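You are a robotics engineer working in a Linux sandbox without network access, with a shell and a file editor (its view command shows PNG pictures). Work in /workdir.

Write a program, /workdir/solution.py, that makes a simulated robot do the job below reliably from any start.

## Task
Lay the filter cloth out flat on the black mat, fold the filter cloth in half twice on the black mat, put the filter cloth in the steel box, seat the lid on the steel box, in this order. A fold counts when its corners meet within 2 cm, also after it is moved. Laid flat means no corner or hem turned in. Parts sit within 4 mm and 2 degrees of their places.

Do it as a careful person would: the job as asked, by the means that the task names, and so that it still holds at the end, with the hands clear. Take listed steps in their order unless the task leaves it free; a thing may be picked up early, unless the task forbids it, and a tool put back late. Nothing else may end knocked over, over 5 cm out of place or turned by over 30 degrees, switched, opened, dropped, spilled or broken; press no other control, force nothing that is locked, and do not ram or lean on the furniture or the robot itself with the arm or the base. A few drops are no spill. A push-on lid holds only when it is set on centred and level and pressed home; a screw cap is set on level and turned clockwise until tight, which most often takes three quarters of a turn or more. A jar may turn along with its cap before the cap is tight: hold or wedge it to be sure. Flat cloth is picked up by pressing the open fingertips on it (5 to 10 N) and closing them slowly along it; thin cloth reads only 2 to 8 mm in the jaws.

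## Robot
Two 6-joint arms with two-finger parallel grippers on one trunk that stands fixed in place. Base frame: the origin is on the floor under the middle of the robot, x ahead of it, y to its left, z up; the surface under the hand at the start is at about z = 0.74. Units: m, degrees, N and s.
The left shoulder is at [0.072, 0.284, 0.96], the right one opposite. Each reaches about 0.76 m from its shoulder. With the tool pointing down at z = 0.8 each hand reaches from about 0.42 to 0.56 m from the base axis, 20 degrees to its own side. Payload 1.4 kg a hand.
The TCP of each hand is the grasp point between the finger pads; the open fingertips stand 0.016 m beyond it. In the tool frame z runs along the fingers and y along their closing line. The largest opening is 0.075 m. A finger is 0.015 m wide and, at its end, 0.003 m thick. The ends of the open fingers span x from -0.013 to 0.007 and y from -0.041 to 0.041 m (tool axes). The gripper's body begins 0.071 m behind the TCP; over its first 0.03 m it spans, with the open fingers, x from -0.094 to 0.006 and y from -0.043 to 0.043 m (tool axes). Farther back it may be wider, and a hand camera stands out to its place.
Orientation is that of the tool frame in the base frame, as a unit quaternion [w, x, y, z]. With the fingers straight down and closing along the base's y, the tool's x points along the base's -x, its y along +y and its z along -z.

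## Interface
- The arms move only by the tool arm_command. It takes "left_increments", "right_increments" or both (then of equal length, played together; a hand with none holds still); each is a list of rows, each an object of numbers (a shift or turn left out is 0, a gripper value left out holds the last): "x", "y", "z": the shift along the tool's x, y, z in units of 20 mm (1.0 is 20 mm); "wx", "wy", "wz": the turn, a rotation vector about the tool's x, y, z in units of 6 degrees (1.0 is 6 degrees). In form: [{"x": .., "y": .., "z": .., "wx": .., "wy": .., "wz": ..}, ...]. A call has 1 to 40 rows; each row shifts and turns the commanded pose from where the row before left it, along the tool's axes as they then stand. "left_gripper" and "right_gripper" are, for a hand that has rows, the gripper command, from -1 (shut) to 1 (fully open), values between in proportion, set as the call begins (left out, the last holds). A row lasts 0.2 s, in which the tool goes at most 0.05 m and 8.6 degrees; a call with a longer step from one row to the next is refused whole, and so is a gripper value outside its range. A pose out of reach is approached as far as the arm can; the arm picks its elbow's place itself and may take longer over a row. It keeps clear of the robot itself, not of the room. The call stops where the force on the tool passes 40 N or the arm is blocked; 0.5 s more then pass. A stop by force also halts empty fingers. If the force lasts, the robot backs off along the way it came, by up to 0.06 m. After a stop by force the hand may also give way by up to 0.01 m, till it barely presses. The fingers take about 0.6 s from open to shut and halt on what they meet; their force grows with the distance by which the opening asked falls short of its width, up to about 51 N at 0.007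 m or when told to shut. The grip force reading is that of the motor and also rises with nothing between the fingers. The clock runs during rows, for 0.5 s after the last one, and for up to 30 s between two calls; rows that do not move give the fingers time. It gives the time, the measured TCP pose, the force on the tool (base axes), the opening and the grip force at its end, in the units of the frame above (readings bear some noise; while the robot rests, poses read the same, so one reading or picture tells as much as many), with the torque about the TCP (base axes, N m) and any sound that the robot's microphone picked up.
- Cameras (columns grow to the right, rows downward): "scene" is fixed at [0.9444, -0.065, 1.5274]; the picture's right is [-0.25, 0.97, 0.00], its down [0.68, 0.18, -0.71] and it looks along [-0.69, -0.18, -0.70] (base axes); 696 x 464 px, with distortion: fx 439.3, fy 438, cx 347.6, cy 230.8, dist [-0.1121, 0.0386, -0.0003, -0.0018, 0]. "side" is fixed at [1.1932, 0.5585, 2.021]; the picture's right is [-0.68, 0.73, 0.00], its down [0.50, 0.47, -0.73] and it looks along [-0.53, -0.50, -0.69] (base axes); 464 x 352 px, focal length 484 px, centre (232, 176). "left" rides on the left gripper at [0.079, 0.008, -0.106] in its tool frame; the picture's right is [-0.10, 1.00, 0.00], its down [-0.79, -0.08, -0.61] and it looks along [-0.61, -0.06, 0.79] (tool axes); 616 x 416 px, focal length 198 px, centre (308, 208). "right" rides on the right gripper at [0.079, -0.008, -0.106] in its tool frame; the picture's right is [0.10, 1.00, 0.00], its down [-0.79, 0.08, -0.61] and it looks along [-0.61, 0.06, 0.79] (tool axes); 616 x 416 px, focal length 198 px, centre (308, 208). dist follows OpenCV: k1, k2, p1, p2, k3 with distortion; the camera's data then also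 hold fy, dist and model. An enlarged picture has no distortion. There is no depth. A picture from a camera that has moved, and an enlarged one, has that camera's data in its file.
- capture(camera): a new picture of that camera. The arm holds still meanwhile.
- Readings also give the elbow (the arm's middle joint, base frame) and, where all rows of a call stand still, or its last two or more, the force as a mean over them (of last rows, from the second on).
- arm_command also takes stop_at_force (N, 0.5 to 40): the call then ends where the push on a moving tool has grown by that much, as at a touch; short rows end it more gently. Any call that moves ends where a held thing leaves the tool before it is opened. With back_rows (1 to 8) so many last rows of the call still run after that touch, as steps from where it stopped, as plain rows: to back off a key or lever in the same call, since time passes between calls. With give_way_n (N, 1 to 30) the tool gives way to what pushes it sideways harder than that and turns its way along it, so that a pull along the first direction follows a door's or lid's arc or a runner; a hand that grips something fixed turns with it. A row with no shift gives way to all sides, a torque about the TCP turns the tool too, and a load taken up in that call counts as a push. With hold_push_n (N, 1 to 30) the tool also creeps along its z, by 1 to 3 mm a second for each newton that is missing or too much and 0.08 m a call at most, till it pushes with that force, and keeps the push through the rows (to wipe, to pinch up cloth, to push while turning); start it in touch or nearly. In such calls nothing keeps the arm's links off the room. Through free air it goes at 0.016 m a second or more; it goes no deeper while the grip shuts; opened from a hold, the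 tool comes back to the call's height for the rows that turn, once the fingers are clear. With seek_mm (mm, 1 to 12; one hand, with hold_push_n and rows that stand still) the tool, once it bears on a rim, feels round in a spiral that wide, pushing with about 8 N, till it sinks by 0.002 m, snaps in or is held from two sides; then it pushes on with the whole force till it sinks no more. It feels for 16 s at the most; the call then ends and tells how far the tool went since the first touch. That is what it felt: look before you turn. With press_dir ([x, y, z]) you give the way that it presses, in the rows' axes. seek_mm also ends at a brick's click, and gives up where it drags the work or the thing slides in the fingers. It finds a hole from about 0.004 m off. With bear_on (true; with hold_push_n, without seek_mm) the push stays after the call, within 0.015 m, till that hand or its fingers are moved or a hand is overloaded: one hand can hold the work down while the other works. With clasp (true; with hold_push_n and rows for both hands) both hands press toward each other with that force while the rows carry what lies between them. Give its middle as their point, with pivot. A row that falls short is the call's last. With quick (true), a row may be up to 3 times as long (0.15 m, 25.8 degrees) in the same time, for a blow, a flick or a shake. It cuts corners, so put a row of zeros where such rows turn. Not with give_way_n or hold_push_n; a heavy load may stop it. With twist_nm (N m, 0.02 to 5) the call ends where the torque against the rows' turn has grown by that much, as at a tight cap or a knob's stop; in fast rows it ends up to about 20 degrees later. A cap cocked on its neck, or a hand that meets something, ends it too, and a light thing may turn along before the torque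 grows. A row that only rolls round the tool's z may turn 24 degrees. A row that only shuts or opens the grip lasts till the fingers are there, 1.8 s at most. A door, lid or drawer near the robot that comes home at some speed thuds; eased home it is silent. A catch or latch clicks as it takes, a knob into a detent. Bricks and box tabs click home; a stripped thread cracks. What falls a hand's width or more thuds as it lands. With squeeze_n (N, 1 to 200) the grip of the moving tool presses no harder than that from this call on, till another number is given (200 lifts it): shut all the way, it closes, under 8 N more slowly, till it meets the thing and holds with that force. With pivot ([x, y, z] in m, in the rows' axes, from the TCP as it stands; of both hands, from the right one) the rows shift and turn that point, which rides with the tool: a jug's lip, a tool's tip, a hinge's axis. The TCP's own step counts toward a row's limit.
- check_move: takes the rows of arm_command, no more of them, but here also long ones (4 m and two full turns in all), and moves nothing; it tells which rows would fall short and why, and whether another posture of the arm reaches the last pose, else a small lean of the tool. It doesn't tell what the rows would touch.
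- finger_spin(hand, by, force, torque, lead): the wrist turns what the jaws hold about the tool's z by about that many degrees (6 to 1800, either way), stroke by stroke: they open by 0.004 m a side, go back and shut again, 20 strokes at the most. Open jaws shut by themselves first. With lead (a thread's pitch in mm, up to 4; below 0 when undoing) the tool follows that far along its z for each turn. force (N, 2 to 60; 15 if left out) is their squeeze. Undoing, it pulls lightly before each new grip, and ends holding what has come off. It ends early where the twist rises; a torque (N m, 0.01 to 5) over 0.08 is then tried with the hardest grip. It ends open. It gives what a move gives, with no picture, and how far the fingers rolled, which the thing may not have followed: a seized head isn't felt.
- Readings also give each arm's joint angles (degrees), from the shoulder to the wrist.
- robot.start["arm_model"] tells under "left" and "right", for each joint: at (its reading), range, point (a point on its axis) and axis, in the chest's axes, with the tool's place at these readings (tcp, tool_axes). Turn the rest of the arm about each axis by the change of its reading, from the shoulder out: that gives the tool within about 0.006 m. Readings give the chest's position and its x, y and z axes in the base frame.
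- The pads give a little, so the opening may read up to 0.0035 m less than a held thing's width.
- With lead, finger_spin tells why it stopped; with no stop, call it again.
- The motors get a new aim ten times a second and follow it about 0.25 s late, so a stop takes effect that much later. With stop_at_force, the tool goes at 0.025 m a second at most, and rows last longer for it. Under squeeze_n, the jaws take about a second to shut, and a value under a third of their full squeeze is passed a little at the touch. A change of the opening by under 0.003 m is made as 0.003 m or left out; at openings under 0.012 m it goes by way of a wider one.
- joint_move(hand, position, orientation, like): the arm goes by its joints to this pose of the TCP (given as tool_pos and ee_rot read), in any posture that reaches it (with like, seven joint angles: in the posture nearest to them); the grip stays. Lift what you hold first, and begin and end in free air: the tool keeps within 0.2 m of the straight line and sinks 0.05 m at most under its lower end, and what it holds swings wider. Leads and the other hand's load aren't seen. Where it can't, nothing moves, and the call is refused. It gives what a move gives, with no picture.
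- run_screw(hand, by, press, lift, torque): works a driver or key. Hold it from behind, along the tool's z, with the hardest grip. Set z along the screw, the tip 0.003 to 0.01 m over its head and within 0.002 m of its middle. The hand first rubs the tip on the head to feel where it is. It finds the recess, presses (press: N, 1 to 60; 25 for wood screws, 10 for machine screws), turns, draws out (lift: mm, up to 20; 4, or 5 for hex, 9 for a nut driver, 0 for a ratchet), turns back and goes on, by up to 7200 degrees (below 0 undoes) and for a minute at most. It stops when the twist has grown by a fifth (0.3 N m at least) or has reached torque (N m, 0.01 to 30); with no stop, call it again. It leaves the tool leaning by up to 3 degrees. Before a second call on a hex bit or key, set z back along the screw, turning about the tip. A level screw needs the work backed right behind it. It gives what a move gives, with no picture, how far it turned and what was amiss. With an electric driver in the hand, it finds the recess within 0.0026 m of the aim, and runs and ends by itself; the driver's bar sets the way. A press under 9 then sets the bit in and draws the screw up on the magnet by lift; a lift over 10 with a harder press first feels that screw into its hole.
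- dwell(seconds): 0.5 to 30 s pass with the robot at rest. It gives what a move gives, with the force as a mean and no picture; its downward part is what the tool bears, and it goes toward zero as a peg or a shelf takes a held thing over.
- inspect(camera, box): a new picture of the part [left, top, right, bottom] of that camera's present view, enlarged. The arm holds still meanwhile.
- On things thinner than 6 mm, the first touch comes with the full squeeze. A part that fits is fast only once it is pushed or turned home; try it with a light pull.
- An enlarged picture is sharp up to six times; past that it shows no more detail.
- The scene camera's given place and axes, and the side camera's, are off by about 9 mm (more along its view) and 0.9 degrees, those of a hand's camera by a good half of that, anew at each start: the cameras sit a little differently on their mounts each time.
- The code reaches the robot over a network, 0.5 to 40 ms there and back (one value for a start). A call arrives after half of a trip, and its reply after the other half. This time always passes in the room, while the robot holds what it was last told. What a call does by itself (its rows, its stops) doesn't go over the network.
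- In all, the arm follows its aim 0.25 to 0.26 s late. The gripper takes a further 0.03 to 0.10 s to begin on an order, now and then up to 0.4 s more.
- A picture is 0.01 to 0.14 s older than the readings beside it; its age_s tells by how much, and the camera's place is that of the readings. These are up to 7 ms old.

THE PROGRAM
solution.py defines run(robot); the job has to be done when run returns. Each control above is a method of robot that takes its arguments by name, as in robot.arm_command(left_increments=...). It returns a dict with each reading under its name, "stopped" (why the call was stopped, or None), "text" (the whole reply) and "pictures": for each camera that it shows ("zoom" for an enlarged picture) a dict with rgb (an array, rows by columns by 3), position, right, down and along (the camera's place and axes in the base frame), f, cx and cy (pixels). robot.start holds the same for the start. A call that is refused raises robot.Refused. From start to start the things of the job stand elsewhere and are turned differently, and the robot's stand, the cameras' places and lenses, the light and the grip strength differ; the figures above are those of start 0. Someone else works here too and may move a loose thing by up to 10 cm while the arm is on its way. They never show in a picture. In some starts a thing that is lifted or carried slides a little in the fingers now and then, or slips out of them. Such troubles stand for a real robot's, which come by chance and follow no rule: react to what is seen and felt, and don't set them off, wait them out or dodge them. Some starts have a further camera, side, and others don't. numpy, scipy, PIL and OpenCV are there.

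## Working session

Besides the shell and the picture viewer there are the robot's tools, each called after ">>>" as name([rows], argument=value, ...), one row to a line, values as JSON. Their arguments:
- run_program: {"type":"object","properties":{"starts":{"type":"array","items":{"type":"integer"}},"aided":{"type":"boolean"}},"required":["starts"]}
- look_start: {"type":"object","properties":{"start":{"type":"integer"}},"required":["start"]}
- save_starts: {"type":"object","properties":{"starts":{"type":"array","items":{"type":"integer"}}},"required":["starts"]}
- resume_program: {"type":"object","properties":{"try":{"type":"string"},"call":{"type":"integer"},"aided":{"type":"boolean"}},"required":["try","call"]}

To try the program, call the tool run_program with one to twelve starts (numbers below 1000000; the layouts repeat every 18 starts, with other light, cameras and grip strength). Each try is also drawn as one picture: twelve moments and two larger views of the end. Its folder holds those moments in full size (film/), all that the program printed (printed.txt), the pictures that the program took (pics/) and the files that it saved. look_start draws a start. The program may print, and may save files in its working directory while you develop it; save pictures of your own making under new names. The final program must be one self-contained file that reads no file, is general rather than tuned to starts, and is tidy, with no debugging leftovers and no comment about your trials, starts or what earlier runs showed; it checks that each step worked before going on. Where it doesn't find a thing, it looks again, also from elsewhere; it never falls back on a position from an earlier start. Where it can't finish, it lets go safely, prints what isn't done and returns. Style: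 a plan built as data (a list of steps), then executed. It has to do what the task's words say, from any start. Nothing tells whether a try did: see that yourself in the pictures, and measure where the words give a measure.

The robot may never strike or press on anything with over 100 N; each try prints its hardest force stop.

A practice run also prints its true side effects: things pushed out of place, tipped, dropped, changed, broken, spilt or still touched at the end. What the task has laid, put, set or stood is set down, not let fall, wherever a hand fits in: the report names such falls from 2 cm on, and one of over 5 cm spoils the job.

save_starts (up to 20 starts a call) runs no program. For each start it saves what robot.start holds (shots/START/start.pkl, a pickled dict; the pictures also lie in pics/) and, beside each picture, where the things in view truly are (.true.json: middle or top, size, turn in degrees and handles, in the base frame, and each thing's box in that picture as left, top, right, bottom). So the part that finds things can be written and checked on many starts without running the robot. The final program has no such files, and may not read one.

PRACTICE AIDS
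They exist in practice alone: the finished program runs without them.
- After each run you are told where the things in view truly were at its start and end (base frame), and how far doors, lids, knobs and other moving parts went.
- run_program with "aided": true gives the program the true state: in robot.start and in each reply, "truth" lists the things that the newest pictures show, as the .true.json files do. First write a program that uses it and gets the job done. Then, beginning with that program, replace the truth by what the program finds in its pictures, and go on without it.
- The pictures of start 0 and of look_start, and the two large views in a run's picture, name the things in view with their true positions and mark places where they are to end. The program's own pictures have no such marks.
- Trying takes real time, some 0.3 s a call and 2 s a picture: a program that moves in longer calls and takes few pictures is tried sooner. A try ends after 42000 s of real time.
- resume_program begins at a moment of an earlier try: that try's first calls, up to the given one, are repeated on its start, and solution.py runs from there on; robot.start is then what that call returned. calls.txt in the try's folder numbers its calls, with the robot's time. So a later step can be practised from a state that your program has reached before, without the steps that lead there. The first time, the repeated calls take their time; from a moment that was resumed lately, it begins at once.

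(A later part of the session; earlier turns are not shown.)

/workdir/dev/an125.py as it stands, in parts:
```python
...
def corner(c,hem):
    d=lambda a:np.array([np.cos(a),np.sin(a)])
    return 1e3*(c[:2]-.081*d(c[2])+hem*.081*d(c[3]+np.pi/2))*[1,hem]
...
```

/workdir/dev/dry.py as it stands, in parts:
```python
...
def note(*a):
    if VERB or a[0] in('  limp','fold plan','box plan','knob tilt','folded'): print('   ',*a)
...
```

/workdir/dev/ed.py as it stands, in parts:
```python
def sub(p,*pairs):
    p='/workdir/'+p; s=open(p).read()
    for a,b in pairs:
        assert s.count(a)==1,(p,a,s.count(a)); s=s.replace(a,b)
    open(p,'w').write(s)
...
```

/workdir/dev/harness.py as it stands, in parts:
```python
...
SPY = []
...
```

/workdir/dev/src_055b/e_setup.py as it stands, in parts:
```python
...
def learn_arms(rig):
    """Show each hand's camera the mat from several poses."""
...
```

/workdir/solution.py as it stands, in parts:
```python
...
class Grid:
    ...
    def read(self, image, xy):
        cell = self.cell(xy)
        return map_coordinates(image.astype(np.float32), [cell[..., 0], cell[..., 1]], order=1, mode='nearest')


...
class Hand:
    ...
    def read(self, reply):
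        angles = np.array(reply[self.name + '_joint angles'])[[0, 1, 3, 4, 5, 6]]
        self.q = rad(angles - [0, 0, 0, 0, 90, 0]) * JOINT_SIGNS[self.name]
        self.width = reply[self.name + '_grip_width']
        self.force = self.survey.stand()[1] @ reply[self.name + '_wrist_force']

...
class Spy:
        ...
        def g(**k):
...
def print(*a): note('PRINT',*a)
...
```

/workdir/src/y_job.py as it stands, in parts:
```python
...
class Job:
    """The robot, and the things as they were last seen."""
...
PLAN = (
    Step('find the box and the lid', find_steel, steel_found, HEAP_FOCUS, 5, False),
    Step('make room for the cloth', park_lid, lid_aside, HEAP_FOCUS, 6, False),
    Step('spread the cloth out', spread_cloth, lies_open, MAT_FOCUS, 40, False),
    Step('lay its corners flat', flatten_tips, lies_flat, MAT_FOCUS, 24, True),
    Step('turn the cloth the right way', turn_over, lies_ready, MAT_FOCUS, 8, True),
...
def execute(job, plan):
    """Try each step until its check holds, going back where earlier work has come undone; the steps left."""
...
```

```bash
cd /workdir && cat dev/harness.py; grep -n "^def " dev/xl.py dev/xc.py dev/xs.py; grep -o -h "stage[a-z_]*(" src/* | sort | uniq -c
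```

```text
# ================= dev harness
import pickle, time, base64, zlib, builtins
np.set_printoptions(precision=3, suppress=True, linewidth=200)
def pack(sv):
    d = dict(sv.__dict__); d['fixed'] = {k: {**v, 'rgb': v['rgb'].shape} for k, v in d['fixed'].items()}
    return pickle.dumps(d)
def unpack(b):
    sv = Survey.__new__(Survey); sv.__dict__.update(pickle.loads(b))
    sv.fixed = {k: {**v, 'rgb': np.zeros(v['rgb'], np.uint8)} for k, v in sv.fixed.items()}
    return sv
class Spy:
    def __init__(s, robot, n=0):
        s.robot, s.start, s.Refused, s.n, s.log, s.rig, s.extra, s.truth, s.t = robot, robot.start, robot.Refused, n, [], None, None, robot.start.get('truth'), 0
        s.states = {}
    def __getattr__(s, name):
        f = getattr(s.robot, name)
        def g(**k):
            if s.rig is not None:
                s.states[s.n] = dict(survey=pack(s.rig.survey), hands=[dict(aim=s.aims[i], goal=h.goal, load=s.loads[i], opening=h.opening) for i, h in enumerate(s.rig.hands)])
            r = f(**k); s.n += 1; s.t = r.get('time_s', s.t)
            if s.rig is not None: s.aims = [h.aim.copy() for h in s.rig.hands]; s.loads = [h.load.copy() for h in s.rig.hands]
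            if r.get('truth'): s.truth = r['truth']
            s.log.append(dict(n=s.n, name=name, args=k, reply=dict(r), x=None if s.rig is None else s.rig.survey.x.copy(), aims=getattr(s, 'aims', None)))
            if name == 'arm_command':
                odd = [l for l in r['text'].split('\n') if not l.startswith(('left_', 'right_', 'chest', 'time_s', 'truth', 'stops so far')) and 'joints allow' not in l]
                if odd: note('!!', ' '.join(odd)[:130])
            return r
        return g
    def attach(s, rig):
        s.rig = rig; s.aims = [h.aim.copy() for h in rig.hands]; s.loads = [h.load.copy() for h in rig.hands]
    def thing(s, name):
        return next((t for t in s.truth if t['name'] == name), None)
    def save(s):
        if s.rig is not None:
            s.states[s.n] = dict(survey=pack(s.rig.survey), hands=[dict(aim=h.aim, goal=h.goal, load=h.load, opening=h.opening) for h in s.rig.hands])
        for e in s.log:
            for p in e['reply'].get('pictures', {}).values():
                if not isinstance(p['rgb'], bytes): p['rgb'] = cv2.imencode('.jpg', p['rgb'][:, :, ::-1], [cv2.IMWRITE_JPEG_QUALITY, 91, cv2.IMWRITE_JPEG_SAMPLING_FACTOR, cv2.IMWRITE_JPEG_SAMPLING_FACTOR_444])[1].tobytes()
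        class P(pickle.Pickler):
            def reducer_override(p, o):
                t = o if isinstance(o, type) else type(o)
                return (str, (repr(o),)) if '<locals>' in t.__qualname__ else NotImplemented
        with open('log.pkl', 'wb') as f: P(f).dump(dict(log=s.log, states=s.states, start=s.start, extra=dict(mat=s.mat, more=s.extra)))
def dev_rig(robot):
    if RESUME is None:
        spy = Spy(robot); survey = start_survey(spy); rig = Rig(spy, survey); spy.attach(rig)
        spy.mat = spy.thing('black mat') if spy.truth else None
        return spy, rig, False
    R = pickle.loads(zlib.decompress(base64.b64decode(RESUME)))
    def off(r): return abs(r[2]['time_s'] - robot.start.get('time_s', r[2]['time_s'])) + norm(np.subtract(r[2]['right_tool_pos'], robot.start.get('right_tool_pos', r[2]['right_tool_pos'])))
    n, st, start = min(R, key=off)
    spy = Spy(robot, n); survey = unpack(st['survey'])
    spy.start = {**start, **{k: v for k, v in robot.start.items()}, 'truth': start['truth']}; spy.mat = start.get('mat'); spy.truth = start['truth']
    rig = Rig(spy, survey)
    for h, d in zip(rig.hands, st['hands']): h.__dict__.update(d)
    spy.attach(rig)
    return spy, rig, True
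def to_mat(spy, p):
    m = spy.mat; p = np.array(p, float)
    return (p - [m['top'][0], m['top'][1], 0]) @ about_z(rad(m['yaw'] + 90))
SPY = []
def note(*a):
    with open('notes.txt', 'a') as f: builtins.print(f'[{SPY[0].n} {SPY[0].t:.0f}s]' if SPY else '', *[(x * 1e3).round().astype(int).tolist() if isinstance(x, np.ndarray) else f'{x:.3f}' if isinstance(x, float) else x for x in a], file=f)
def say(spy, *a): note(*a)
def stage(tag, scoops=None, margin=None):
    spy = SPY[0]; rig = spy.rig; n0 = spy.n
    if scoops:
        if margin: rig.fixed_views([s.hand.tip for s in scoops], margin)
        elif spy.truth: [spy.inspect(camera=s.hand.name,box=[238,140,378,234]) for s in scoops]
    T = next((t for e in spy.log[::-1][:(spy.n - n0 if scoops else 7)] for t in e['reply'].get('truth') or [] if t['name'] == 'filter cloth'), None)
    if T is None: return note('==', tag, *[f'w{s.hand.width * 1e4:.0f}' for s in scoops or []])
    C = to_mat(spy, T['own_corners'])
    if not scoops: return note('==', tag, 'open', T['lies_open'], 'top', T['top_z'], C - [0, 0, MAT_Z], 'D', np.sort([norm(C[i] - C[j]) for i in range(4) for j in range(i)]))
    if margin:
        a, b = [s.hand.tip for s in scoops]; u = unit(np.r_[(a - b)[:2], 0]); F = np.array([np.cross(u, UP), u, UP]).T; m = (a + b) / 2
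        L = (C - [m[0], m[1], MAT_Z]) @ F
        return note('  ', tag, 'tips z', np.array([a[2], b[2]]) - MAT_Z, 'span', norm(a - b), 'w', [round(s.hand.width * 1e4) for s in scoops], 'corners(fwd,left,z)', L[np.lexsort((L[:, 0], L[:, 1] < 0))], 'D', np.sort([norm(C[i] - C[j]) for i in range(4) for j in range(i)]))
    out = []
    for s in scoops:
        t, A = s.hand.pose(); k = np.argsort(norm(C - t, axis=1))[:s.layers]
        out += [f'{s.hand.name[0]} w{s.hand.width * 1e4:.0f} z{(t[2] - MAT_Z) * 1e3:.0f} pinch {(s.pinch - s.xy) @ s.inward * 1e3:.0f} tool', (C[k] - t) @ A]
    note('  ', tag, *out)
def run(robot):
    spy, rig, resumed = dev_rig(robot); SPY[:] = [spy]
    try: experiment(spy, rig, resumed)
    except Exception:
        import traceback; note(traceback.format_exc())
    spy.save()
dev/xl.py:2:def layout(spy):
dev/xl.py:4:def last_truth(spy,name):
dev/xl.py:6:def true_square(spy,name,half=.103,height=.048):
dev/xl.py:9:def fresh_truth(name):
dev/xl.py:18:def dq(s,T): return 'None' if s is None else f'{((s.middle-T.middle)*1e3).round(1)} {np.degrees(wrap(s.yaw-T.yaw,np.pi/2)):.1f}d z{(s.height-T.height)*1e3:.1f} sl{np.degrees(s.slope).round(1)}'
dev/xl.py:19:def true_lid():
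dev/xl.py:21:def stage_lid(tag,a,b=None,aim=None):
dev/xl.py:26:def stage_box(tag,b):
dev/xl.py:29:def stage_things(job):
dev/xl.py:34:def print(*a): note('PRINT',*a)
dev/xc.py:1:def flat_truth(job):
dev/xc.py:5:def attempt(job,name,act,focus,look=True):
dev/xc.py:11:def corners_now():
dev/xc.py:13:def snap(rig,tag,point,margin=.12,hands=()):
dev/xc.py:17:def resumed_job(spy,rig,focus=MAT_FOCUS):
dev/xs.py:2:def stage_fold(tag,scoops):
dev/xs.py:4:def vary(s,**k):
dev/xs.py:7:def stage_scoop(tag,scoops):
dev/xs.py:20:def caught(s):
dev/xs.py:23:def undo(rig,scoops):
      5 stage(
      2 stage_box(
      1 stage_drawn(
      2 stage_flap(
      1 stage_left(
      8 stage_lid(
      1 stage_limpness(
      4 stage_scoop(
      1 stage_snap(
      1 stage_stroke(
      1 stage_things(
      1 stage_tip(
      1 stage_tow(
```

```bash
cd /workdir && ls && ls src dev | head -100 && cat dev/build.py && cat src/y_job.py src/z_run.py && cat dev/x37.py
```

```text
dev
pics
runs
shots
solution.py
src
start0
dev:
an1.py
an10.py
an100.py
an101.py
an102.py
an103.py
an104.py
an105.py
an106.py
an107.py
an108.py
an109.py
an11.py
an110.py
an111.py
an112.py
an113.py
an114.py
an115.py
an12.py
an120.py
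an121.py
an122.py
an123.py
an124.py
an125.py
an126.py
an127.py
an128.py
an129.py
an13.py
an130.py
an131.py
an132.py
an133.py
an134.py
an135.py
an136.py
an14.py
an140.py
an140.txt
an141.py
an142.py
an143.py
an144.py
an145.py
an146.py
an147.py
an148.py
an15.py
an150.py
an151.py
an152.py
an153.py
an154.py
an155.py
an156.py
an157.py
an158.py
an159.py
an16.py
an160.py
an161.py
an162.py
an17.py
an170.py
an171.py
an172.py
an173.py
an174.py
an175.py
an176.py
an177.py
an178.py
an18.py
an19.py
an2.py
an20.py
an21.py
an22.py
an23.py
an24.py
an25.py
an26.py
an27.py
an28.py
an29.py
an3.py
an30.py
an31.py
an32.py
an33.py
an34.py
an35.py
an36.py
an37.py
an38.py
an4.py
an40.py
# build.py exp.py [run_dir call]...  -> dev solution ; build.py final -> final solution
import sys,glob,pickle,base64,zlib
src=''.join(open(f).read() for f in sorted(glob.glob('/workdir/src/[a-y]_*.py')))
if sys.argv[1]=='final':
    out=''.join(l for l in (src+open('/workdir/src/z_run.py').read()).splitlines(True) if not l.lstrip().startswith(('note(','stage(','stage_')))
else:
    res=None
    if len(sys.argv)>2:
        R=[]
        for run,n in zip(sys.argv[2::2],map(int,sys.argv[3::2])):
            D=pickle.load(open(f'/workdir/runs/{run}/log.pkl','rb'))
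            st={k:v for k,v in D['start'].items() if k not in('pictures','text')}; T={t['name']:t for t in st.get('truth') or []}
            for e in D['log']:
                if e['n']<=n: st.update({k:v for k,v in e['reply'].items() if k not in('pictures','text')}); T.update({t['name']:t for t in e['reply'].get('truth') or []})
            st['truth']=list(T.values())
            if 'mat' not in st: st['mat']=next((t for t in D['start'].get('truth',[]) if t['name']=='black mat'),None)
            R.append((n,D['states'][n],st))
        res=base64.b64encode(zlib.compress(pickle.dumps(R))).decode()
    out=src+open('/workdir/dev/harness.py').read()+f'RESUME={res!r}\n'+open('/workdir/dev/xl.py').read()+open('/workdir/dev/xc.py').read()+open('/workdir/dev/xs.py').read()+open(sys.argv[1]).read()
compile(out,'s','exec');open('/workdir/solution.py','w').write(out)


# ---------------------------------------------------------------- the job

TIME_LIMIT = 1800
HEAP_FOCUS, MAT_FOCUS, STEEL_FOCUS = np.array([-0.06, 0.2]), np.array([-0.02, 0.04]), np.array([0.05, -0.3])
VANTAGES = np.array([[0.0, -0.12], [0.05, -0.3], [0.2, -0.2], [-0.1, -0.35]])


class Job:
    """The robot, and the things as they were last seen."""

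    def __init__(self, rig):
        self.rig, self.site, self.tries = rig, choose_site(rig), Counter()
        self.cloth = self.tips = self.box = self.berth = self.lid = self.carried = None
        self.views, self.shunned, self.mended = [], [], []
        self.lays = self.misses = self.setbacks = self.hem_side = 0
        self.shovelled = False

    def track(self, views):
        """Follow the lid and the box in these views, search for them where they have moved, and keep clear of them."""
        lid, box = self.lid, self.box
        self.lid = lid = lid and lid.half and fit_lid(views, lid) or find_lid(views, box) or lid
        if lid and lid.height < BOX_RIM:
            self.box = box = find_box(views, lid, box) or box
        if lid and box:
            self.rig.obstacles.update(box=Square(box.middle, box.yaw, BOX_HALF + 0.0015, BOX_RIM),
                                      lid=Square(lid.middle, lid.yaw, LID_HALF, lid.height),
                                      knob=Square(lid.middle, 0.0, KNOB_RADIUS, lid.height + KNOB_TOP))
            stage_things(self)

    def look(self, focus):
        """Stand back, and see the things with all cameras, closely round the focus."""
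        rig = self.rig
        rig.travel({hand: watch_pose(hand, focus) for hand in rig.hands})
        hands = [view for view in map(rig.look, HANDS) if view.registered]
        steel = rig.fixed_views([at(STEEL_FOCUS)], 0.28)
        self.views = hands + (steel if focus is STEEL_FOCUS else rig.fixed_views([at(focus)], 0.25))
        self.cloth, self.tips = cloth_outline(self.views), None
        stage(f'area {self.cloth.area:.4f}')
        self.track(steel + hands)


def steel_found(job):
    return job.box is not None and job.lid is not None


def find_steel(job):
    """Look closely for the box and the lid, each time from elsewhere."""
    rig, place = job.rig, VANTAGES[job.tries[find_steel] % len(VANTAGES)]
    rig.travel({hand: watch_pose(hand, place) for hand in rig.hands})
    job.track(rig.close_views(rig.hands, [at(STEEL_FOCUS)], 0.28))


Step = namedtuple('Step', 'name act check focus tries needs_last')
PLAN = (
    Step('find the box and the lid', find_steel, steel_found, HEAP_FOCUS, 5, False),
    Step('make room for the cloth', park_lid, lid_aside, HEAP_FOCUS, 6, False),
    Step('spread the cloth out', spread_cloth, lies_open, MAT_FOCUS, 40, False),
    Step('lay its corners flat', flatten_tips, lies_flat, MAT_FOCUS, 24, True),
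    Step('turn the cloth the right way', turn_over, lies_ready, MAT_FOCUS, 8, True),
    Step('fold the cloth in half', fold_once, folded_once, MAT_FOCUS, 10, True),
    Step('fold the cloth in half again', fold_again, folded_twice, MAT_FOCUS, 12, True),
    Step('put the cloth in the box', box_cloth, boxed, STEEL_FOCUS, 10, True),
    Step('seat the lid on the box', seat_lid, seated, STEEL_FOCUS, 8, False),
)


def free_hands(job):
    """Set down whatever the hands still hold."""
    rig, carried, job.carried = job.rig, job.carried, None
    for _ in range(3):
        if carried and carried.hand.opening == 0 and carried.held():
            with suppress(Failed):
                carried.set_down(rig, parking_place(job))
    if carried and carried.hand.opening == 0:
        leave_knob(rig)
    put_down(rig)


def execute(job, plan):
    """Try each step until its check holds, going back where earlier work has come undone; the steps left."""
    done = 0
    while done < len(plan):
        step = plan[done]
        if step.check(job):
            done += 1
        elif step.needs_last and not plan[done - 1].check(job):
            done -= 1
        elif job.tries[step.act] >= step.tries or job.rig.time > TIME_LIMIT:
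            break
        else:
            job.tries[step.act] += 1
            note('####', step.name, job.tries[step.act])
            focus = step.focus
            try:
                step.act(job)
            except (Failed, job.rig.robot.Refused) as trouble:
                print(f'{step.name}: {trouble}')
                job.setbacks += 3 if isinstance(trouble, Spoilt) else 1
                focus = MAT_FOCUS if step.needs_last else focus
            free_hands(job)
            job.look(focus)
    return plan[done:]


def run(robot):
    left = PLAN
    try:
        rig = Rig(robot, start_survey(robot))
        learn_arms(rig)
        left = execute(Job(rig), PLAN)
    except (Failed, robot.Refused) as trouble:
        print(trouble)
    print('Not done: ' + '; '.join(step.name for step in left) if left else 'Done.')
def stage_flap(job,corner,ahead,excess=None,line=None,pulls=None,aside=None):
    F=np.array([ahead,job.hem_side*left_of(ahead)]).T; C=corners_now(); P=np.c_[(C[:,:2]-corner)@F,C[:,2]]
    tips=[np.r_[(h.tip[:2]-corner)@F,h.tip[2]-MAT_Z] for h in job.rig.hands[::job.hem_side]]
    if excess is None: job.rig.fixed_views([at(corner+.08*(ahead-job.hem_side*left_of(ahead)))],.15); return note('  snap end FLAP',P,'tips',*tips)
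    note('  FLAP',P,'tips',*tips,'excess',np.array([.099 if e is None else e for e in excess[::job.hem_side]]),'line',None if line is None else np.array([(line-corner)@F[:,1]]),'pulls',pulls[::job.hem_side],np.array([aside]))
def stage_drawn(hand,lid):
    T=true_lid(); note('   DRAWN tip',hand.tip-[0,0,MAT_Z],'F',hand.force.round().tolist(),'lid',dq(T,lid),'q',np.degrees(hand.q).round().tolist())
def stage_left(s,off):
    n=SPY[0].n; C=corners_now(); t=s.hand.tip-[0,0,MAT_Z]; k=np.argsort(norm(C-t,axis=1))[:s.layers]
    missed=bool((C[k][:,2]<.025).any()); note('   LEFT',f'pic{n} share {off:.2f} missed {missed} tool',(C[k]-t)@s.hand.pose()[1],'z',C[k][:,2])
def stage_tip(job,corner,missing):
    n=SPY[0].n; C=corners_now(); k=norm(C[:,:2]-corner.xy,axis=1).argmin(); d=(C[k,:2]-corner.xy)@corner.inward
    note('   TIP',n-3,4,corner.xy,corner.inward,'own',int(k),f'in {d*1e3:.1f} z {C[k,2]*1e3:.1f} blunt {corner.blunt*1e3:.1f}',np.array(missing))
    LAST['C']=C
LAST={}
def stage_limpness(job):
    C=LAST['C']; return .001 if (-C[:,0]+C[:,1]).argmax()%2 else -.001
def stage_drag():
    d=(.008,.014)[int(SPY[0].t*1000)%2]; note('   DRAG',d); return d
def stage_snap(tag,hand):
    snap(SPY[0].rig,tag.replace(' ','_'),hand.tip*[1,1,0]+[0,0,MAT_Z],.2)
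def stage_stroke(s):
    SPY[0].rig.glance(s.hand); C=corners_now(); note('  snap prestroke',f'pic{SPY[0].n}',C,'at',s.xy,f'tilt {np.degrees(s.tilt):.0f}')
def stage_tow(part,grip):
    if part: snap(SPY[0].rig,f'tow{part}',at(grip.hand.tip[:2]+.11*grip.hand.pose()[1][:2,0],.03),.16)
plain_boxed=boxed; SEEN=[0]
def trial_boxed(job):
    ok=plain_boxed(job)
    if ok and not SEEN[0]:
        SEEN[0]=1; job.rig.zoom(job.views[1],[at(job.box.middle)],.11); job.rig.fixed_views([at(job.box.middle)],.11)
    return ok
def experiment(spy,rig,resumed):
    global TIME_LIMIT
    TIME_LIMIT=620; learn_arms(rig)
    job=Job(rig); execute(job,PLAN[:1]); far=norm(job.lid.middle-rig.right.foot[:2]); note('lid r',float(far))
    if far>.6 and job.lid.middle[0]>.185:
        for k in('lid','knob'): rig.obstacles.pop(k)
        draw_nearer(rig,job.lid); job.look(HEAP_FOCUS)
    note('LEFT UNDONE',[s.name for s in execute(job,[s._replace(check=trial_boxed) if s.check is plain_boxed else s for s in PLAN])])

plain_survey=start_survey
def start_survey(robot):
    if int(robot.start['pictures']['scene']['rgb'].sum())%6==0: robot.start['pictures'].pop('side',None); open('notes.txt','a').write('NO SIDE CAMERA\n')
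    return plain_survey(robot)
```

```bash
cd /workdir && cat dev/harness.py dev/xl.py dev/xc.py dev/xs.py
```

```text
# ================= dev harness
import pickle, time, base64, zlib, builtins
np.set_printoptions(precision=3, suppress=True, linewidth=200)
def pack(sv):
    d = dict(sv.__dict__); d['fixed'] = {k: {**v, 'rgb': v['rgb'].shape} for k, v in d['fixed'].items()}
    return pickle.dumps(d)
def unpack(b):
    sv = Survey.__new__(Survey); sv.__dict__.update(pickle.loads(b))
    sv.fixed = {k: {**v, 'rgb': np.zeros(v['rgb'], np.uint8)} for k, v in sv.fixed.items()}
    return sv
class Spy:
    def __init__(s, robot, n=0):
        s.robot, s.start, s.Refused, s.n, s.log, s.rig, s.extra, s.truth, s.t = robot, robot.start, robot.Refused, n, [], None, None, robot.start.get('truth'), 0
        s.states = {}
    def __getattr__(s, name):
        f = getattr(s.robot, name)
        def g(**k):
            if s.rig is not None:
                s.states[s.n] = dict(survey=pack(s.rig.survey), hands=[dict(aim=s.aims[i], goal=h.goal, load=s.loads[i], opening=h.opening) for i, h in enumerate(s.rig.hands)])
            r = f(**k); s.n += 1; s.t = r.get('time_s', s.t)
            if s.rig is not None: s.aims = [h.aim.copy() for h in s.rig.hands]; s.loads = [h.load.copy() for h in s.rig.hands]
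            if r.get('truth'): s.truth = r['truth']
            s.log.append(dict(n=s.n, name=name, args=k, reply=dict(r), x=None if s.rig is None else s.rig.survey.x.copy(), aims=getattr(s, 'aims', None)))
            if name == 'arm_command':
                odd = [l for l in r['text'].split('\n') if not l.startswith(('left_', 'right_', 'chest', 'time_s', 'truth', 'stops so far')) and 'joints allow' not in l]
                if odd: note('!!', ' '.join(odd)[:130])
            return r
        return g
    def attach(s, rig):
        s.rig = rig; s.aims = [h.aim.copy() for h in rig.hands]; s.loads = [h.load.copy() for h in rig.hands]
    def thing(s, name):
        return next((t for t in s.truth if t['name'] == name), None)
    def save(s):
        if s.rig is not None:
            s.states[s.n] = dict(survey=pack(s.rig.survey), hands=[dict(aim=h.aim, goal=h.goal, load=h.load, opening=h.opening) for h in s.rig.hands])
        for e in s.log:
            for p in e['reply'].get('pictures', {}).values():
                if not isinstance(p['rgb'], bytes): p['rgb'] = cv2.imencode('.jpg', p['rgb'][:, :, ::-1], [cv2.IMWRITE_JPEG_QUALITY, 91, cv2.IMWRITE_JPEG_SAMPLING_FACTOR, cv2.IMWRITE_JPEG_SAMPLING_FACTOR_444])[1].tobytes()
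        class P(pickle.Pickler):
            def reducer_override(p, o):
                t = o if isinstance(o, type) else type(o)
                return (str, (repr(o),)) if '<locals>' in t.__qualname__ else NotImplemented
        with open('log.pkl', 'wb') as f: P(f).dump(dict(log=s.log, states=s.states, start=s.start, extra=dict(mat=s.mat, more=s.extra)))
def dev_rig(robot):
    if RESUME is None:
        spy = Spy(robot); survey = start_survey(spy); rig = Rig(spy, survey); spy.attach(rig)
        spy.mat = spy.thing('black mat') if spy.truth else None
        return spy, rig, False
    R = pickle.loads(zlib.decompress(base64.b64decode(RESUME)))
    def off(r): return abs(r[2]['time_s'] - robot.start.get('time_s', r[2]['time_s'])) + norm(np.subtract(r[2]['right_tool_pos'], robot.start.get('right_tool_pos', r[2]['right_tool_pos'])))
    n, st, start = min(R, key=off)
    spy = Spy(robot, n); survey = unpack(st['survey'])
    spy.start = {**start, **{k: v for k, v in robot.start.items()}, 'truth': start['truth']}; spy.mat = start.get('mat'); spy.truth = start['truth']
    rig = Rig(spy, survey)
    for h, d in zip(rig.hands, st['hands']): h.__dict__.update(d)
    spy.attach(rig)
    return spy, rig, True
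def to_mat(spy, p):
    m = spy.mat; p = np.array(p, float)
    return (p - [m['top'][0], m['top'][1], 0]) @ about_z(rad(m['yaw'] + 90))
SPY = []
def note(*a):
    with open('notes.txt', 'a') as f: builtins.print(f'[{SPY[0].n} {SPY[0].t:.0f}s]' if SPY else '', *[(x * 1e3).round().astype(int).tolist() if isinstance(x, np.ndarray) else f'{x:.3f}' if isinstance(x, float) else x for x in a], file=f)
def say(spy, *a): note(*a)
def stage(tag, scoops=None, margin=None):
    spy = SPY[0]; rig = spy.rig; n0 = spy.n
    if scoops:
        if margin: rig.fixed_views([s.hand.tip for s in scoops], margin)
        elif spy.truth: [spy.inspect(camera=s.hand.name,box=[238,140,378,234]) for s in scoops]
    T = next((t for e in spy.log[::-1][:(spy.n - n0 if scoops else 7)] for t in e['reply'].get('truth') or [] if t['name'] == 'filter cloth'), None)
    if T is None: return note('==', tag, *[f'w{s.hand.width * 1e4:.0f}' for s in scoops or []])
    C = to_mat(spy, T['own_corners'])
    if not scoops: return note('==', tag, 'open', T['lies_open'], 'top', T['top_z'], C - [0, 0, MAT_Z], 'D', np.sort([norm(C[i] - C[j]) for i in range(4) for j in range(i)]))
    if margin:
        a, b = [s.hand.tip for s in scoops]; u = unit(np.r_[(a - b)[:2], 0]); F = np.array([np.cross(u, UP), u, UP]).T; m = (a + b) / 2
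        L = (C - [m[0], m[1], MAT_Z]) @ F
        return note('  ', tag, 'tips z', np.array([a[2], b[2]]) - MAT_Z, 'span', norm(a - b), 'w', [round(s.hand.width * 1e4) for s in scoops], 'corners(fwd,left,z)', L[np.lexsort((L[:, 0], L[:, 1] < 0))], 'D', np.sort([norm(C[i] - C[j]) for i in range(4) for j in range(i)]))
    out = []
    for s in scoops:
        t, A = s.hand.pose(); k = np.argsort(norm(C - t, axis=1))[:s.layers]
        out += [f'{s.hand.name[0]} w{s.hand.width * 1e4:.0f} z{(t[2] - MAT_Z) * 1e3:.0f} pinch {(s.pinch - s.xy) @ s.inward * 1e3:.0f} tool', (C[k] - t) @ A]
    note('  ', tag, *out)
def run(robot):
    spy, rig, resumed = dev_rig(robot); SPY[:] = [spy]
    try: experiment(spy, rig, resumed)
    except Exception:
        import traceback; note(traceback.format_exc())
    spy.save()
LIDS=np.array([[0.263, -0.644], [0.659, -0.388], [0.683, -0.403], [0.705, -0.352], [0.706, -0.343], [0.647, -0.348], [0.618, -0.231], [0.623, -0.29], [0.678, -0.251], [0.73, -0.211], [0.639, -0.254], [0.581, -0.254], [0.667, -0.355], [0.643, -0.302], [0.608, -0.395], [0.644, -0.39], [0.686, -0.363], [0.642, -0.254]])
def layout(spy):
    t=spy.thing('steel lid'); return int(norm(LIDS-t['centre'][:2],axis=1).argmin())
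def last_truth(spy,name):
    return next((t for e in spy.log[::-1] for t in e['reply'].get('truth') or [] if t['name']==name),None) or next(t for t in spy.start['truth'] if t['name']==name)
def true_square(spy,name,half=.103,height=.048):
    t=last_truth(spy,name); return Square(to_mat(spy,t['centre']),rad(t['yaw']-spy.mat['yaw']),half,height)
VARIANT=dict(wide=.03,long=.035,fill=.8,swing=0)
def fresh_truth(name):
    spy=SPY[0]
    for cam in (None,'scene','left','right'):
        if cam: spy.capture(camera=cam)
        for e in spy.log[::-1]:
            if e['name'] not in('capture','inspect'): break
            t=next((t for t in e['reply'].get('truth') or [] if t['name']==name),None)
            if t: return t
    return last_truth(spy,name)
def dq(s,T): return 'None' if s is None else f'{((s.middle-T.middle)*1e3).round(1)} {np.degrees(wrap(s.yaw-T.yaw,np.pi/2)):.1f}d z{(s.height-T.height)*1e3:.1f} sl{np.degrees(s.slope).round(1)}'
def true_lid():
    spy=SPY[0]; t=fresh_truth('steel lid'); s=Square(to_mat(spy,t['centre']),rad(t['yaw']-spy.mat['yaw']),.105,t['centre'][2]-.801+.0515); s.t=t; return s
def stage_lid(tag,a,b=None,aim=None):
    spy=SPY[0]
    if not spy.truth: return note('  ',tag,a.middle,None if b is None else dq(b,a))
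    T=true_lid(); B=true_square(spy,'steel box'); B.height=.0515
    note('  ',tag,'| true-box',dq(T,B).split(' sl')[0],'tilt',T.t['tilt'],'| thought',dq(a,T),*(['| aim',aim-B.middle,'box',B.middle] if aim is not None else ['| seen',dq(b,T)]))
def stage_box(tag,b):
    if SPY[0].truth: note('  ',tag,dq(b,true_square(SPY[0],'steel box')))
    else: note('  ',tag,b and b.middle)
def stage_things(job):
    spy=SPY[0]
    if not spy.truth: return note('   things',job.lid.middle,job.lid.height,job.box.middle)
    L=true_lid(); B=true_square(spy,'steel box')
    if max(norm(job.lid.middle-L.middle),norm(job.box.middle-B.middle),abs(job.lid.height-L.height))>.003 or not job.lid.half: note('   THINGS lid',dq(job.lid,L),job.lid.half,'box',dq(job.box,B))
def print(*a): note('PRINT',*a)
def flat_truth(job):
    t=fresh_truth('filter cloth'); C=to_mat(SPY[0],t['own_corners']); D=np.sort([norm(C[i]-C[j]) for i in range(4) for j in range(i)])
    note('flaw',float(flaw(job.cloth,job.site)))
    return t['lies_open']>=.97 and D[0]>.3 and job.cloth.quad(job.site.ahead) is not None
def attempt(job,name,act,focus,look=True):
    note('####',name,1); ok=True
    try: act(job)
    except (Failed,job.rig.robot.Refused) as e: print(f'{name}: {e}'); ok=False
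    if look or not ok: free_hands(job); job.look(focus)
    return ok
def corners_now():
    return to_mat(SPY[0],fresh_truth('filter cloth')['own_corners'])-[0,0,MAT_Z]
def snap(rig,tag,point,margin=.12,hands=()):
    n=SPY[0].n+1; rig.fixed_views([point],margin)
    for h in hands: rig.glance(h)
    C=corners_now(); note('  snap',tag,f'pic{n}',C,'D',np.sort([norm(C[i]-C[j]) for i in range(4) for j in range(i)]),'tips',*[h.tip-[0,0,MAT_Z] for h in rig.hands],'w',[round(h.width*1e4) for h in rig.hands])
def resumed_job(spy,rig,focus=MAT_FOCUS):
    job=Job(rig); job.box=true_square(spy,'steel box',BOX_HALF,BOX_RIM); job.lid=true_lid(); job.lid.half=LID_HALF; job.lid.height=max(job.lid.height,.008)
    hands=[rig.look(h.name) for h in rig.hands]; steel=rig.fixed_views([at(STEEL_FOCUS)],0.28)
    job.views=hands+rig.fixed_views([at(focus)],.25); job.cloth=cloth_outline(job.views); job.track(steel+hands)
    return job
REC=[]; RNG=[np.random.default_rng(0)]
def stage_fold(tag,scoops):
    rig=SPY[0].rig; snap(rig,tag,np.mean([s.hand.tip for s in scoops],0)*[1,1,0]+[0,0,MAT_Z+.03],.2,[s.hand for s in scoops])
def vary(s,**k):
    for a,v in k.items(): setattr(s,a,v[RNG[0].integers(len(v))] if isinstance(v,tuple) else v)
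    s.aim_at(s.xy); return s
def stage_scoop(tag,scoops):
    spy=SPY[0]
    for s in scoops:
        if isinstance(s,LinePinch): continue
        if tag=='down':
            s.rec=dict(kind=getattr(s,'name',type(s).__name__),hand=s.hand.name,**{k:getattr(s,k) for k in 'xy bisector inward layers opening step lead slide press narrowest tilt facing swing middle pinch'.split()}); REC.append(s.rec); spy.extra=REC
        d=s.rec[tag]=dict(pose=s.hand.pose(),w=s.hand.width,F=s.hand.force.copy(),q=s.hand.q.copy(),n=spy.n)
        if tag!='ready' and (s.layers>1 or tag!='shut'):
            spy.inspect(camera=s.hand.name,box=[218,120,398,242]); d['pic']=spy.n
            if spy.truth: d['C']=to_mat(spy,fresh_truth('filter cloth')['own_corners'])
            if tag in('held','high') and 'C' in d:
                t,A=d['pose']; k=np.argsort(norm(d['C']-t,axis=1))[:s.layers]; r=s.rec
                note(f"   {tag} {r['kind']} {s.hand.name[0]} sw{np.degrees(s.swing):.0f} op{s.opening*1e3:.0f} st{s.step*1e3:.1f} ld{s.lead*1e3:.0f} sl{s.slide} | w{s.hand.width*1e4:.0f} z{(t[2]-MAT_Z)*1e3:.0f} pinch {(s.pinch-s.xy)@s.inward*1e3:.0f} tool",(d['C'][k]-t)@A)
def caught(s):
    d=s.rec.get('high') or s.rec['held']; t,A=d['pose']; k=np.argsort(norm(d['C']-t,axis=1))[:s.layers]; L=(d['C'][k]-t)@A
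    return (d['C'][k][:,2]>t[2]-.006).all() and (np.abs(L[:,1])<.007).all()
def undo(rig,scoops):
    home={s:s.pinch-((s.pinch-s.xy)@s.inward-.015)*s.inward for s in scoops}
    rig.line({s.hand:[s.pose(.004,home[s],1)] for s in scoops},speed=.06)
    rig.grip({s.hand:.016 for s in scoops})
    rig.line({s.hand:[s.pose(.005,home[s]-.024*s.inward),s.pose(.04,home[s]-.024*s.inward)] for s in scoops},speed=.08)
```

```bash
cd /workdir && cp -r src dev/src_056 && cat > dev/x38.py <<'EOF'
def stage(tag,scoops=None,margin=None): note('==',tag,*[f'w{s.hand.width*1e4:.0f}' for s in scoops or []])
def nothing(*a,**k): return 0
stage_drawn=stage_limpness=stage_scoop=stage_snap=stage_stroke=stage_tow=stage_fold=stage_drag=nothing
def stage_flap(job,corner,ahead,excess=None,line=None,pulls=None,aside=None):
    if excess is not None: note('  FLAP excess',np.array([.099 if e is None else e for e in excess[::job.hem_side]]),'pulls',pulls[::job.hem_side],np.array([aside]))
def stage_left(s,off): note('   LEFT',f'pic{SPY[0].n} share {off:.2f}')
def stage_tip(job,corner,missing): note('   TIP',SPY[0].n-3,corner.xy,corner.inward,f'blunt {corner.blunt*1e3:.1f}',np.array(missing))
def experiment(spy,rig,resumed):
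    global TIME_LIMIT
    TIME_LIMIT=660; learn_arms(rig)
    note('LEFT UNDONE',[s.name for s in execute(Job(rig),PLAN)])
EOF
grep -n "stage" src/*.py | sed 's/^\([^:]*:[0-9]*\): */\1 /' | cut -c1-200
python3 dev/build.py dev/x38.py && cat dev/dry.py | head -60
```

```text
src/g_cloth_hands.py:272 stage_scoop('ready', scoops)
src/g_cloth_hands.py:277 stage_scoop('shut', scoops)
src/g_cloth_hands.py:297 stage_scoop('down', scoops)
src/g_cloth_hands.py:299 stage_scoop('held', scoops)
src/g_cloth_hands.py:313 stage_left(scoop, ((view.rays(edge) - unit(tip - view.place)) @ outer).max(initial=0))
src/h_cloth_steps.py:150 stage('laid', scoops)
src/h_cloth_steps.py:175 stage_tip(job, corner, missing)
src/h_cloth_steps.py:245 stage('mended', [scoop])
src/h_cloth_steps.py:249 stage_snap('before shovel', scoop.hand)
src/h_cloth_steps.py:344 stage_stroke(stroke)
src/h_cloth_steps.py:353 note('  limp', limp_side(job, 1), stage_limpness(job) > 0, 'hem', job.hem_side, 'plans', 1)
src/h_cloth_steps.py:368 stage('hanging', grips, 0.17)
src/h_cloth_steps.py:371 stage('laid', grips, 0.17)
src/h_cloth_steps.py:443 stage_flap(job, corner, ahead, excess, line, pulls, aside)
src/h_cloth_steps.py:475 stage_flap(job, (near_left if job.hem_side > 0 else near_right).xy, ahead)
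src/i_box.py:41 stage_tow(-1, grip)
src/j_lid.py:55 stage_drawn(hand, lid)
src/j_lid.py:99 stage_lid('carried', lid, seen)
src/j_lid.py:128 stage_lid('before grip', job.lid, lid)
src/j_lid.py:182 stage_box('beside', box)
src/j_lid.py:189 stage_box('under lid', under)
src/j_lid.py:207 stage_lid('unloaded', carried.expected(), None, aim)
src/j_lid.py:237 stage_lid('let go', carried.expected(), None, aim)
src/j_lid.py:239 stage_lid('nudged aside', carried.expected(), None, aim)
src/j_lid.py:245 stage_lid('behind', carried.expected(), None, aim)
src/j_lid.py:247 stage_lid('nudged ahead', carried.expected(), None, aim)
src/j_lid.py:262 stage_lid('END', job.lid, lid)
src/y_job.py:30 stage_things(self)
src/y_job.py:40 stage(f'area {self.cloth.area:.4f}')
# dry.py layout.. : kinematic dry run of the cloth steps with scripted outlines
exec(open('/workdir/dev/load.py').read())
VERB='-v' in sys.argv
def note(*a):
    if VERB or a[0] in('  limp','fold plan','box plan','knob tilt','folded'): print('   ',*a)
def stage(*a): pass
stage_flap=stage_drawn=stage_tow=stage_packet=stage_stroke=stage_lid=stage_box=stage_things=stage_fold=stage_scoop=stage_snap=stage
def stage_drag(): return .012
def stage_limpness(job): return 0
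def limp_side(job,side): return side<0
exec([l for l in open('/workdir/dev/xl.py') if l.startswith('VARIANT')][0])
_hl=open('/workdir/src/h_cloth_steps.py').read().replace('if norm(left.tip - right.tip) < span + 0.018:','if norm(left.tip - right.tip) > 0.29:'); exec(compile(_hl,'h','exec'))
def left_behind(*a): return False
def stage_target(b,s): return b.middle
class Kin:
    Refused=RuntimeError
    def __init__(s,start):
        s.start=start; s.t=0; s.least=.008; s.q={h:rad(np.array(start[h+'_joint angles'])[[0,1,3,4,5,6]]-[0,0,0,0,90,0])*JOINT_SIGNS[h] for h in HANDS}; s.c={h:q.copy() for h,q in s.q.items()}; s.w=dict.fromkeys(HANDS,.075); s.rig=None; s.worst={}
    def reply(s):
        r=dict(stopped=None,text='',time_s=s.t)
        for h in HANDS:
            r[h+'_joint angles']=np.insert(np.degrees(s.q[h]*JOINT_SIGNS[h])+[0,0,0,0,90,0],2,0); r[h+'_grip_width']=s.w[h]; r[h+'_wrist_force']=np.zeros(3)
        return r
    def arm_command(s,**k):
        n=len(k.get('left_increments') or k['right_increments']); assert 0<n<=40; s.t+=.2*n+.5
        import inspect; who='/'.join([f.function for f in inspect.stack(0) if f.function not in('arm_command','command','play','line','<module>')][:2])
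        for i in range(n):
            for h in HANDS:
                if h+'_increments' in k:
                    row=k[h+'_increments'][i]; tcp,A=chain(s.c[h])[3:]; d=.02*np.array([row[a] for a in 'xyz']); w=rad(6)*np.array([row[a] for a in('wx','wy','wz')]); assert norm(d)<=.05 and norm(w)<=rad(8.6)
                    s.c[h]=solve_chain(tcp+A@d,A@turn(w)); st=stiction(s.q[h]); s.q[h]=np.clip(s.q[h],s.c[h]-st,s.c[h]+st)
            if min(x.pose(s.q[x.name])[0][2] for x in s.rig.hands)<MAT_Z-.004: continue
            B=[x.balls(s.q[x.name]) for x in s.rig.hands]
            for key,v in [('arms',gap_between(*B))]+[('crowd'+x.name[0],-x.crowding(s.q[x.name]).max()) for x in s.rig.hands]+[(nm,min(t.gaps(b).min() for b in B)) for nm,t in s.rig.obstacles.items()]: s.worst[key]=min(s.worst.get(key,(9,'')),(v,who+(f' {[int(s.rig.obstacles[key].gaps(b).argmin()) for b in B]}' if key in s.rig.obstacles else f' {s.rig.hands[key[-1]=="r"].crowding(s.q[HANDS[key[-1]=="r"]]).argmax()}' if key[0]=='c' else '')+f' {np.degrees(s.q[HANDS[key!="crowdl"]]).round()}'))
        for h in HANDS:
            if h+'_gripper' in k: s.w[h]=max((k[h+'_gripper']+1)/2*.075,s.least)
        return s.reply()
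    def dwell(s,seconds): s.t+=seconds; return s.reply()
    def report(s,tag): print(f'  {tag} t={s.t:.0f}',{k:(round(float(v)*1e3),w) for k,(v,w) in s.worst.items() if v<(-.004 if k[0]=='c' else .03 if k=='arms' else .012)}); s.worst={}
def poly(P):
    m=np.zeros(TABLE_GRID.xy.shape[:2],np.uint8); cv2.fillPoly(m,[np.int32(TABLE_GRID.cell(np.array(P))[:,::-1]*16)],1,shift=4); return Outline(m)
NOW=[None]
def cloth_outline(v): return NOW[0]
Rig.look=Rig.zoom=Rig.glance=lambda s,*a:None
def printed_line(views,xy,*a): return xy
Rig.fixed_views=lambda s,*a:[]
def make(n):
    st=pickle.load(open(f'/workdir/shots/{n}/start.pkl','rb')); T={t['name']:t for t in json.load(open(f'/workdir/shots/{n}/pics/000_scene.true.json'))['things']}; m=T['black mat']
    sv=Survey(st,np.array(m['top'][:2]),rad(m['yaw']+90)); r=Kin(st); rig=r.rig=Rig(r,sv)
    sq=lambda t,*a:Square((np.array(t['centre'])-m['top'])@about_z(rad(m['yaw']+90)),rad(t['yaw']-m['yaw']),*a)
    rig.obstacles.update(box=sq(T['steel box'],.103,.048),lid=sq(T['steel lid'],.105,.008),knob=sq(T['steel lid'],.014,.035))
    return r,rig
def rect(site,a,b,c,d): return poly([site.xy(a,c),site.xy(b,c),site.xy(b,d),site.xy(a,d)])
Rig.close_views=lambda s,*a:[]
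def fit_lid(v,l): return l
def fit_box(v,m,y,*a): return Square(m,y,BOX_HALF,BOX_RIM)
def find_box(v,l,b): return b
def hide(v,l): return v
def rim_shows(*a): return False
Rig.look=Rig.zoom=Rig.glance=lambda s,*a:None
```

```bash
cd /workdir && python3 - <<'EOF'
exec(open('dev/ed.py').read())
sub('src/y_job.py',("TIME_LIMIT = 1800\n","TIME_LIMIT, TIME_PER_STEP = 1500, 40\n"),("job.rig.time > TIME_LIMIT:","job.rig.time > TIME_LIMIT + TIME_PER_STEP * done:"))
EOF
sed -i 's/TIME_LIMIT=660/TIME_LIMIT=460/' dev/x38.py && python3 dev/build.py dev/x38.py && python3 -c "
import ast,builtins,sys
src=open('solution.py').read(); g={}
exec(compile(src,'s','exec'),g); print('ok',g['TIME_LIMIT'])" && python3 -m pyflakes solution.py 2>&1 | grep -i "undefined"
```

```text
ok 1500
```

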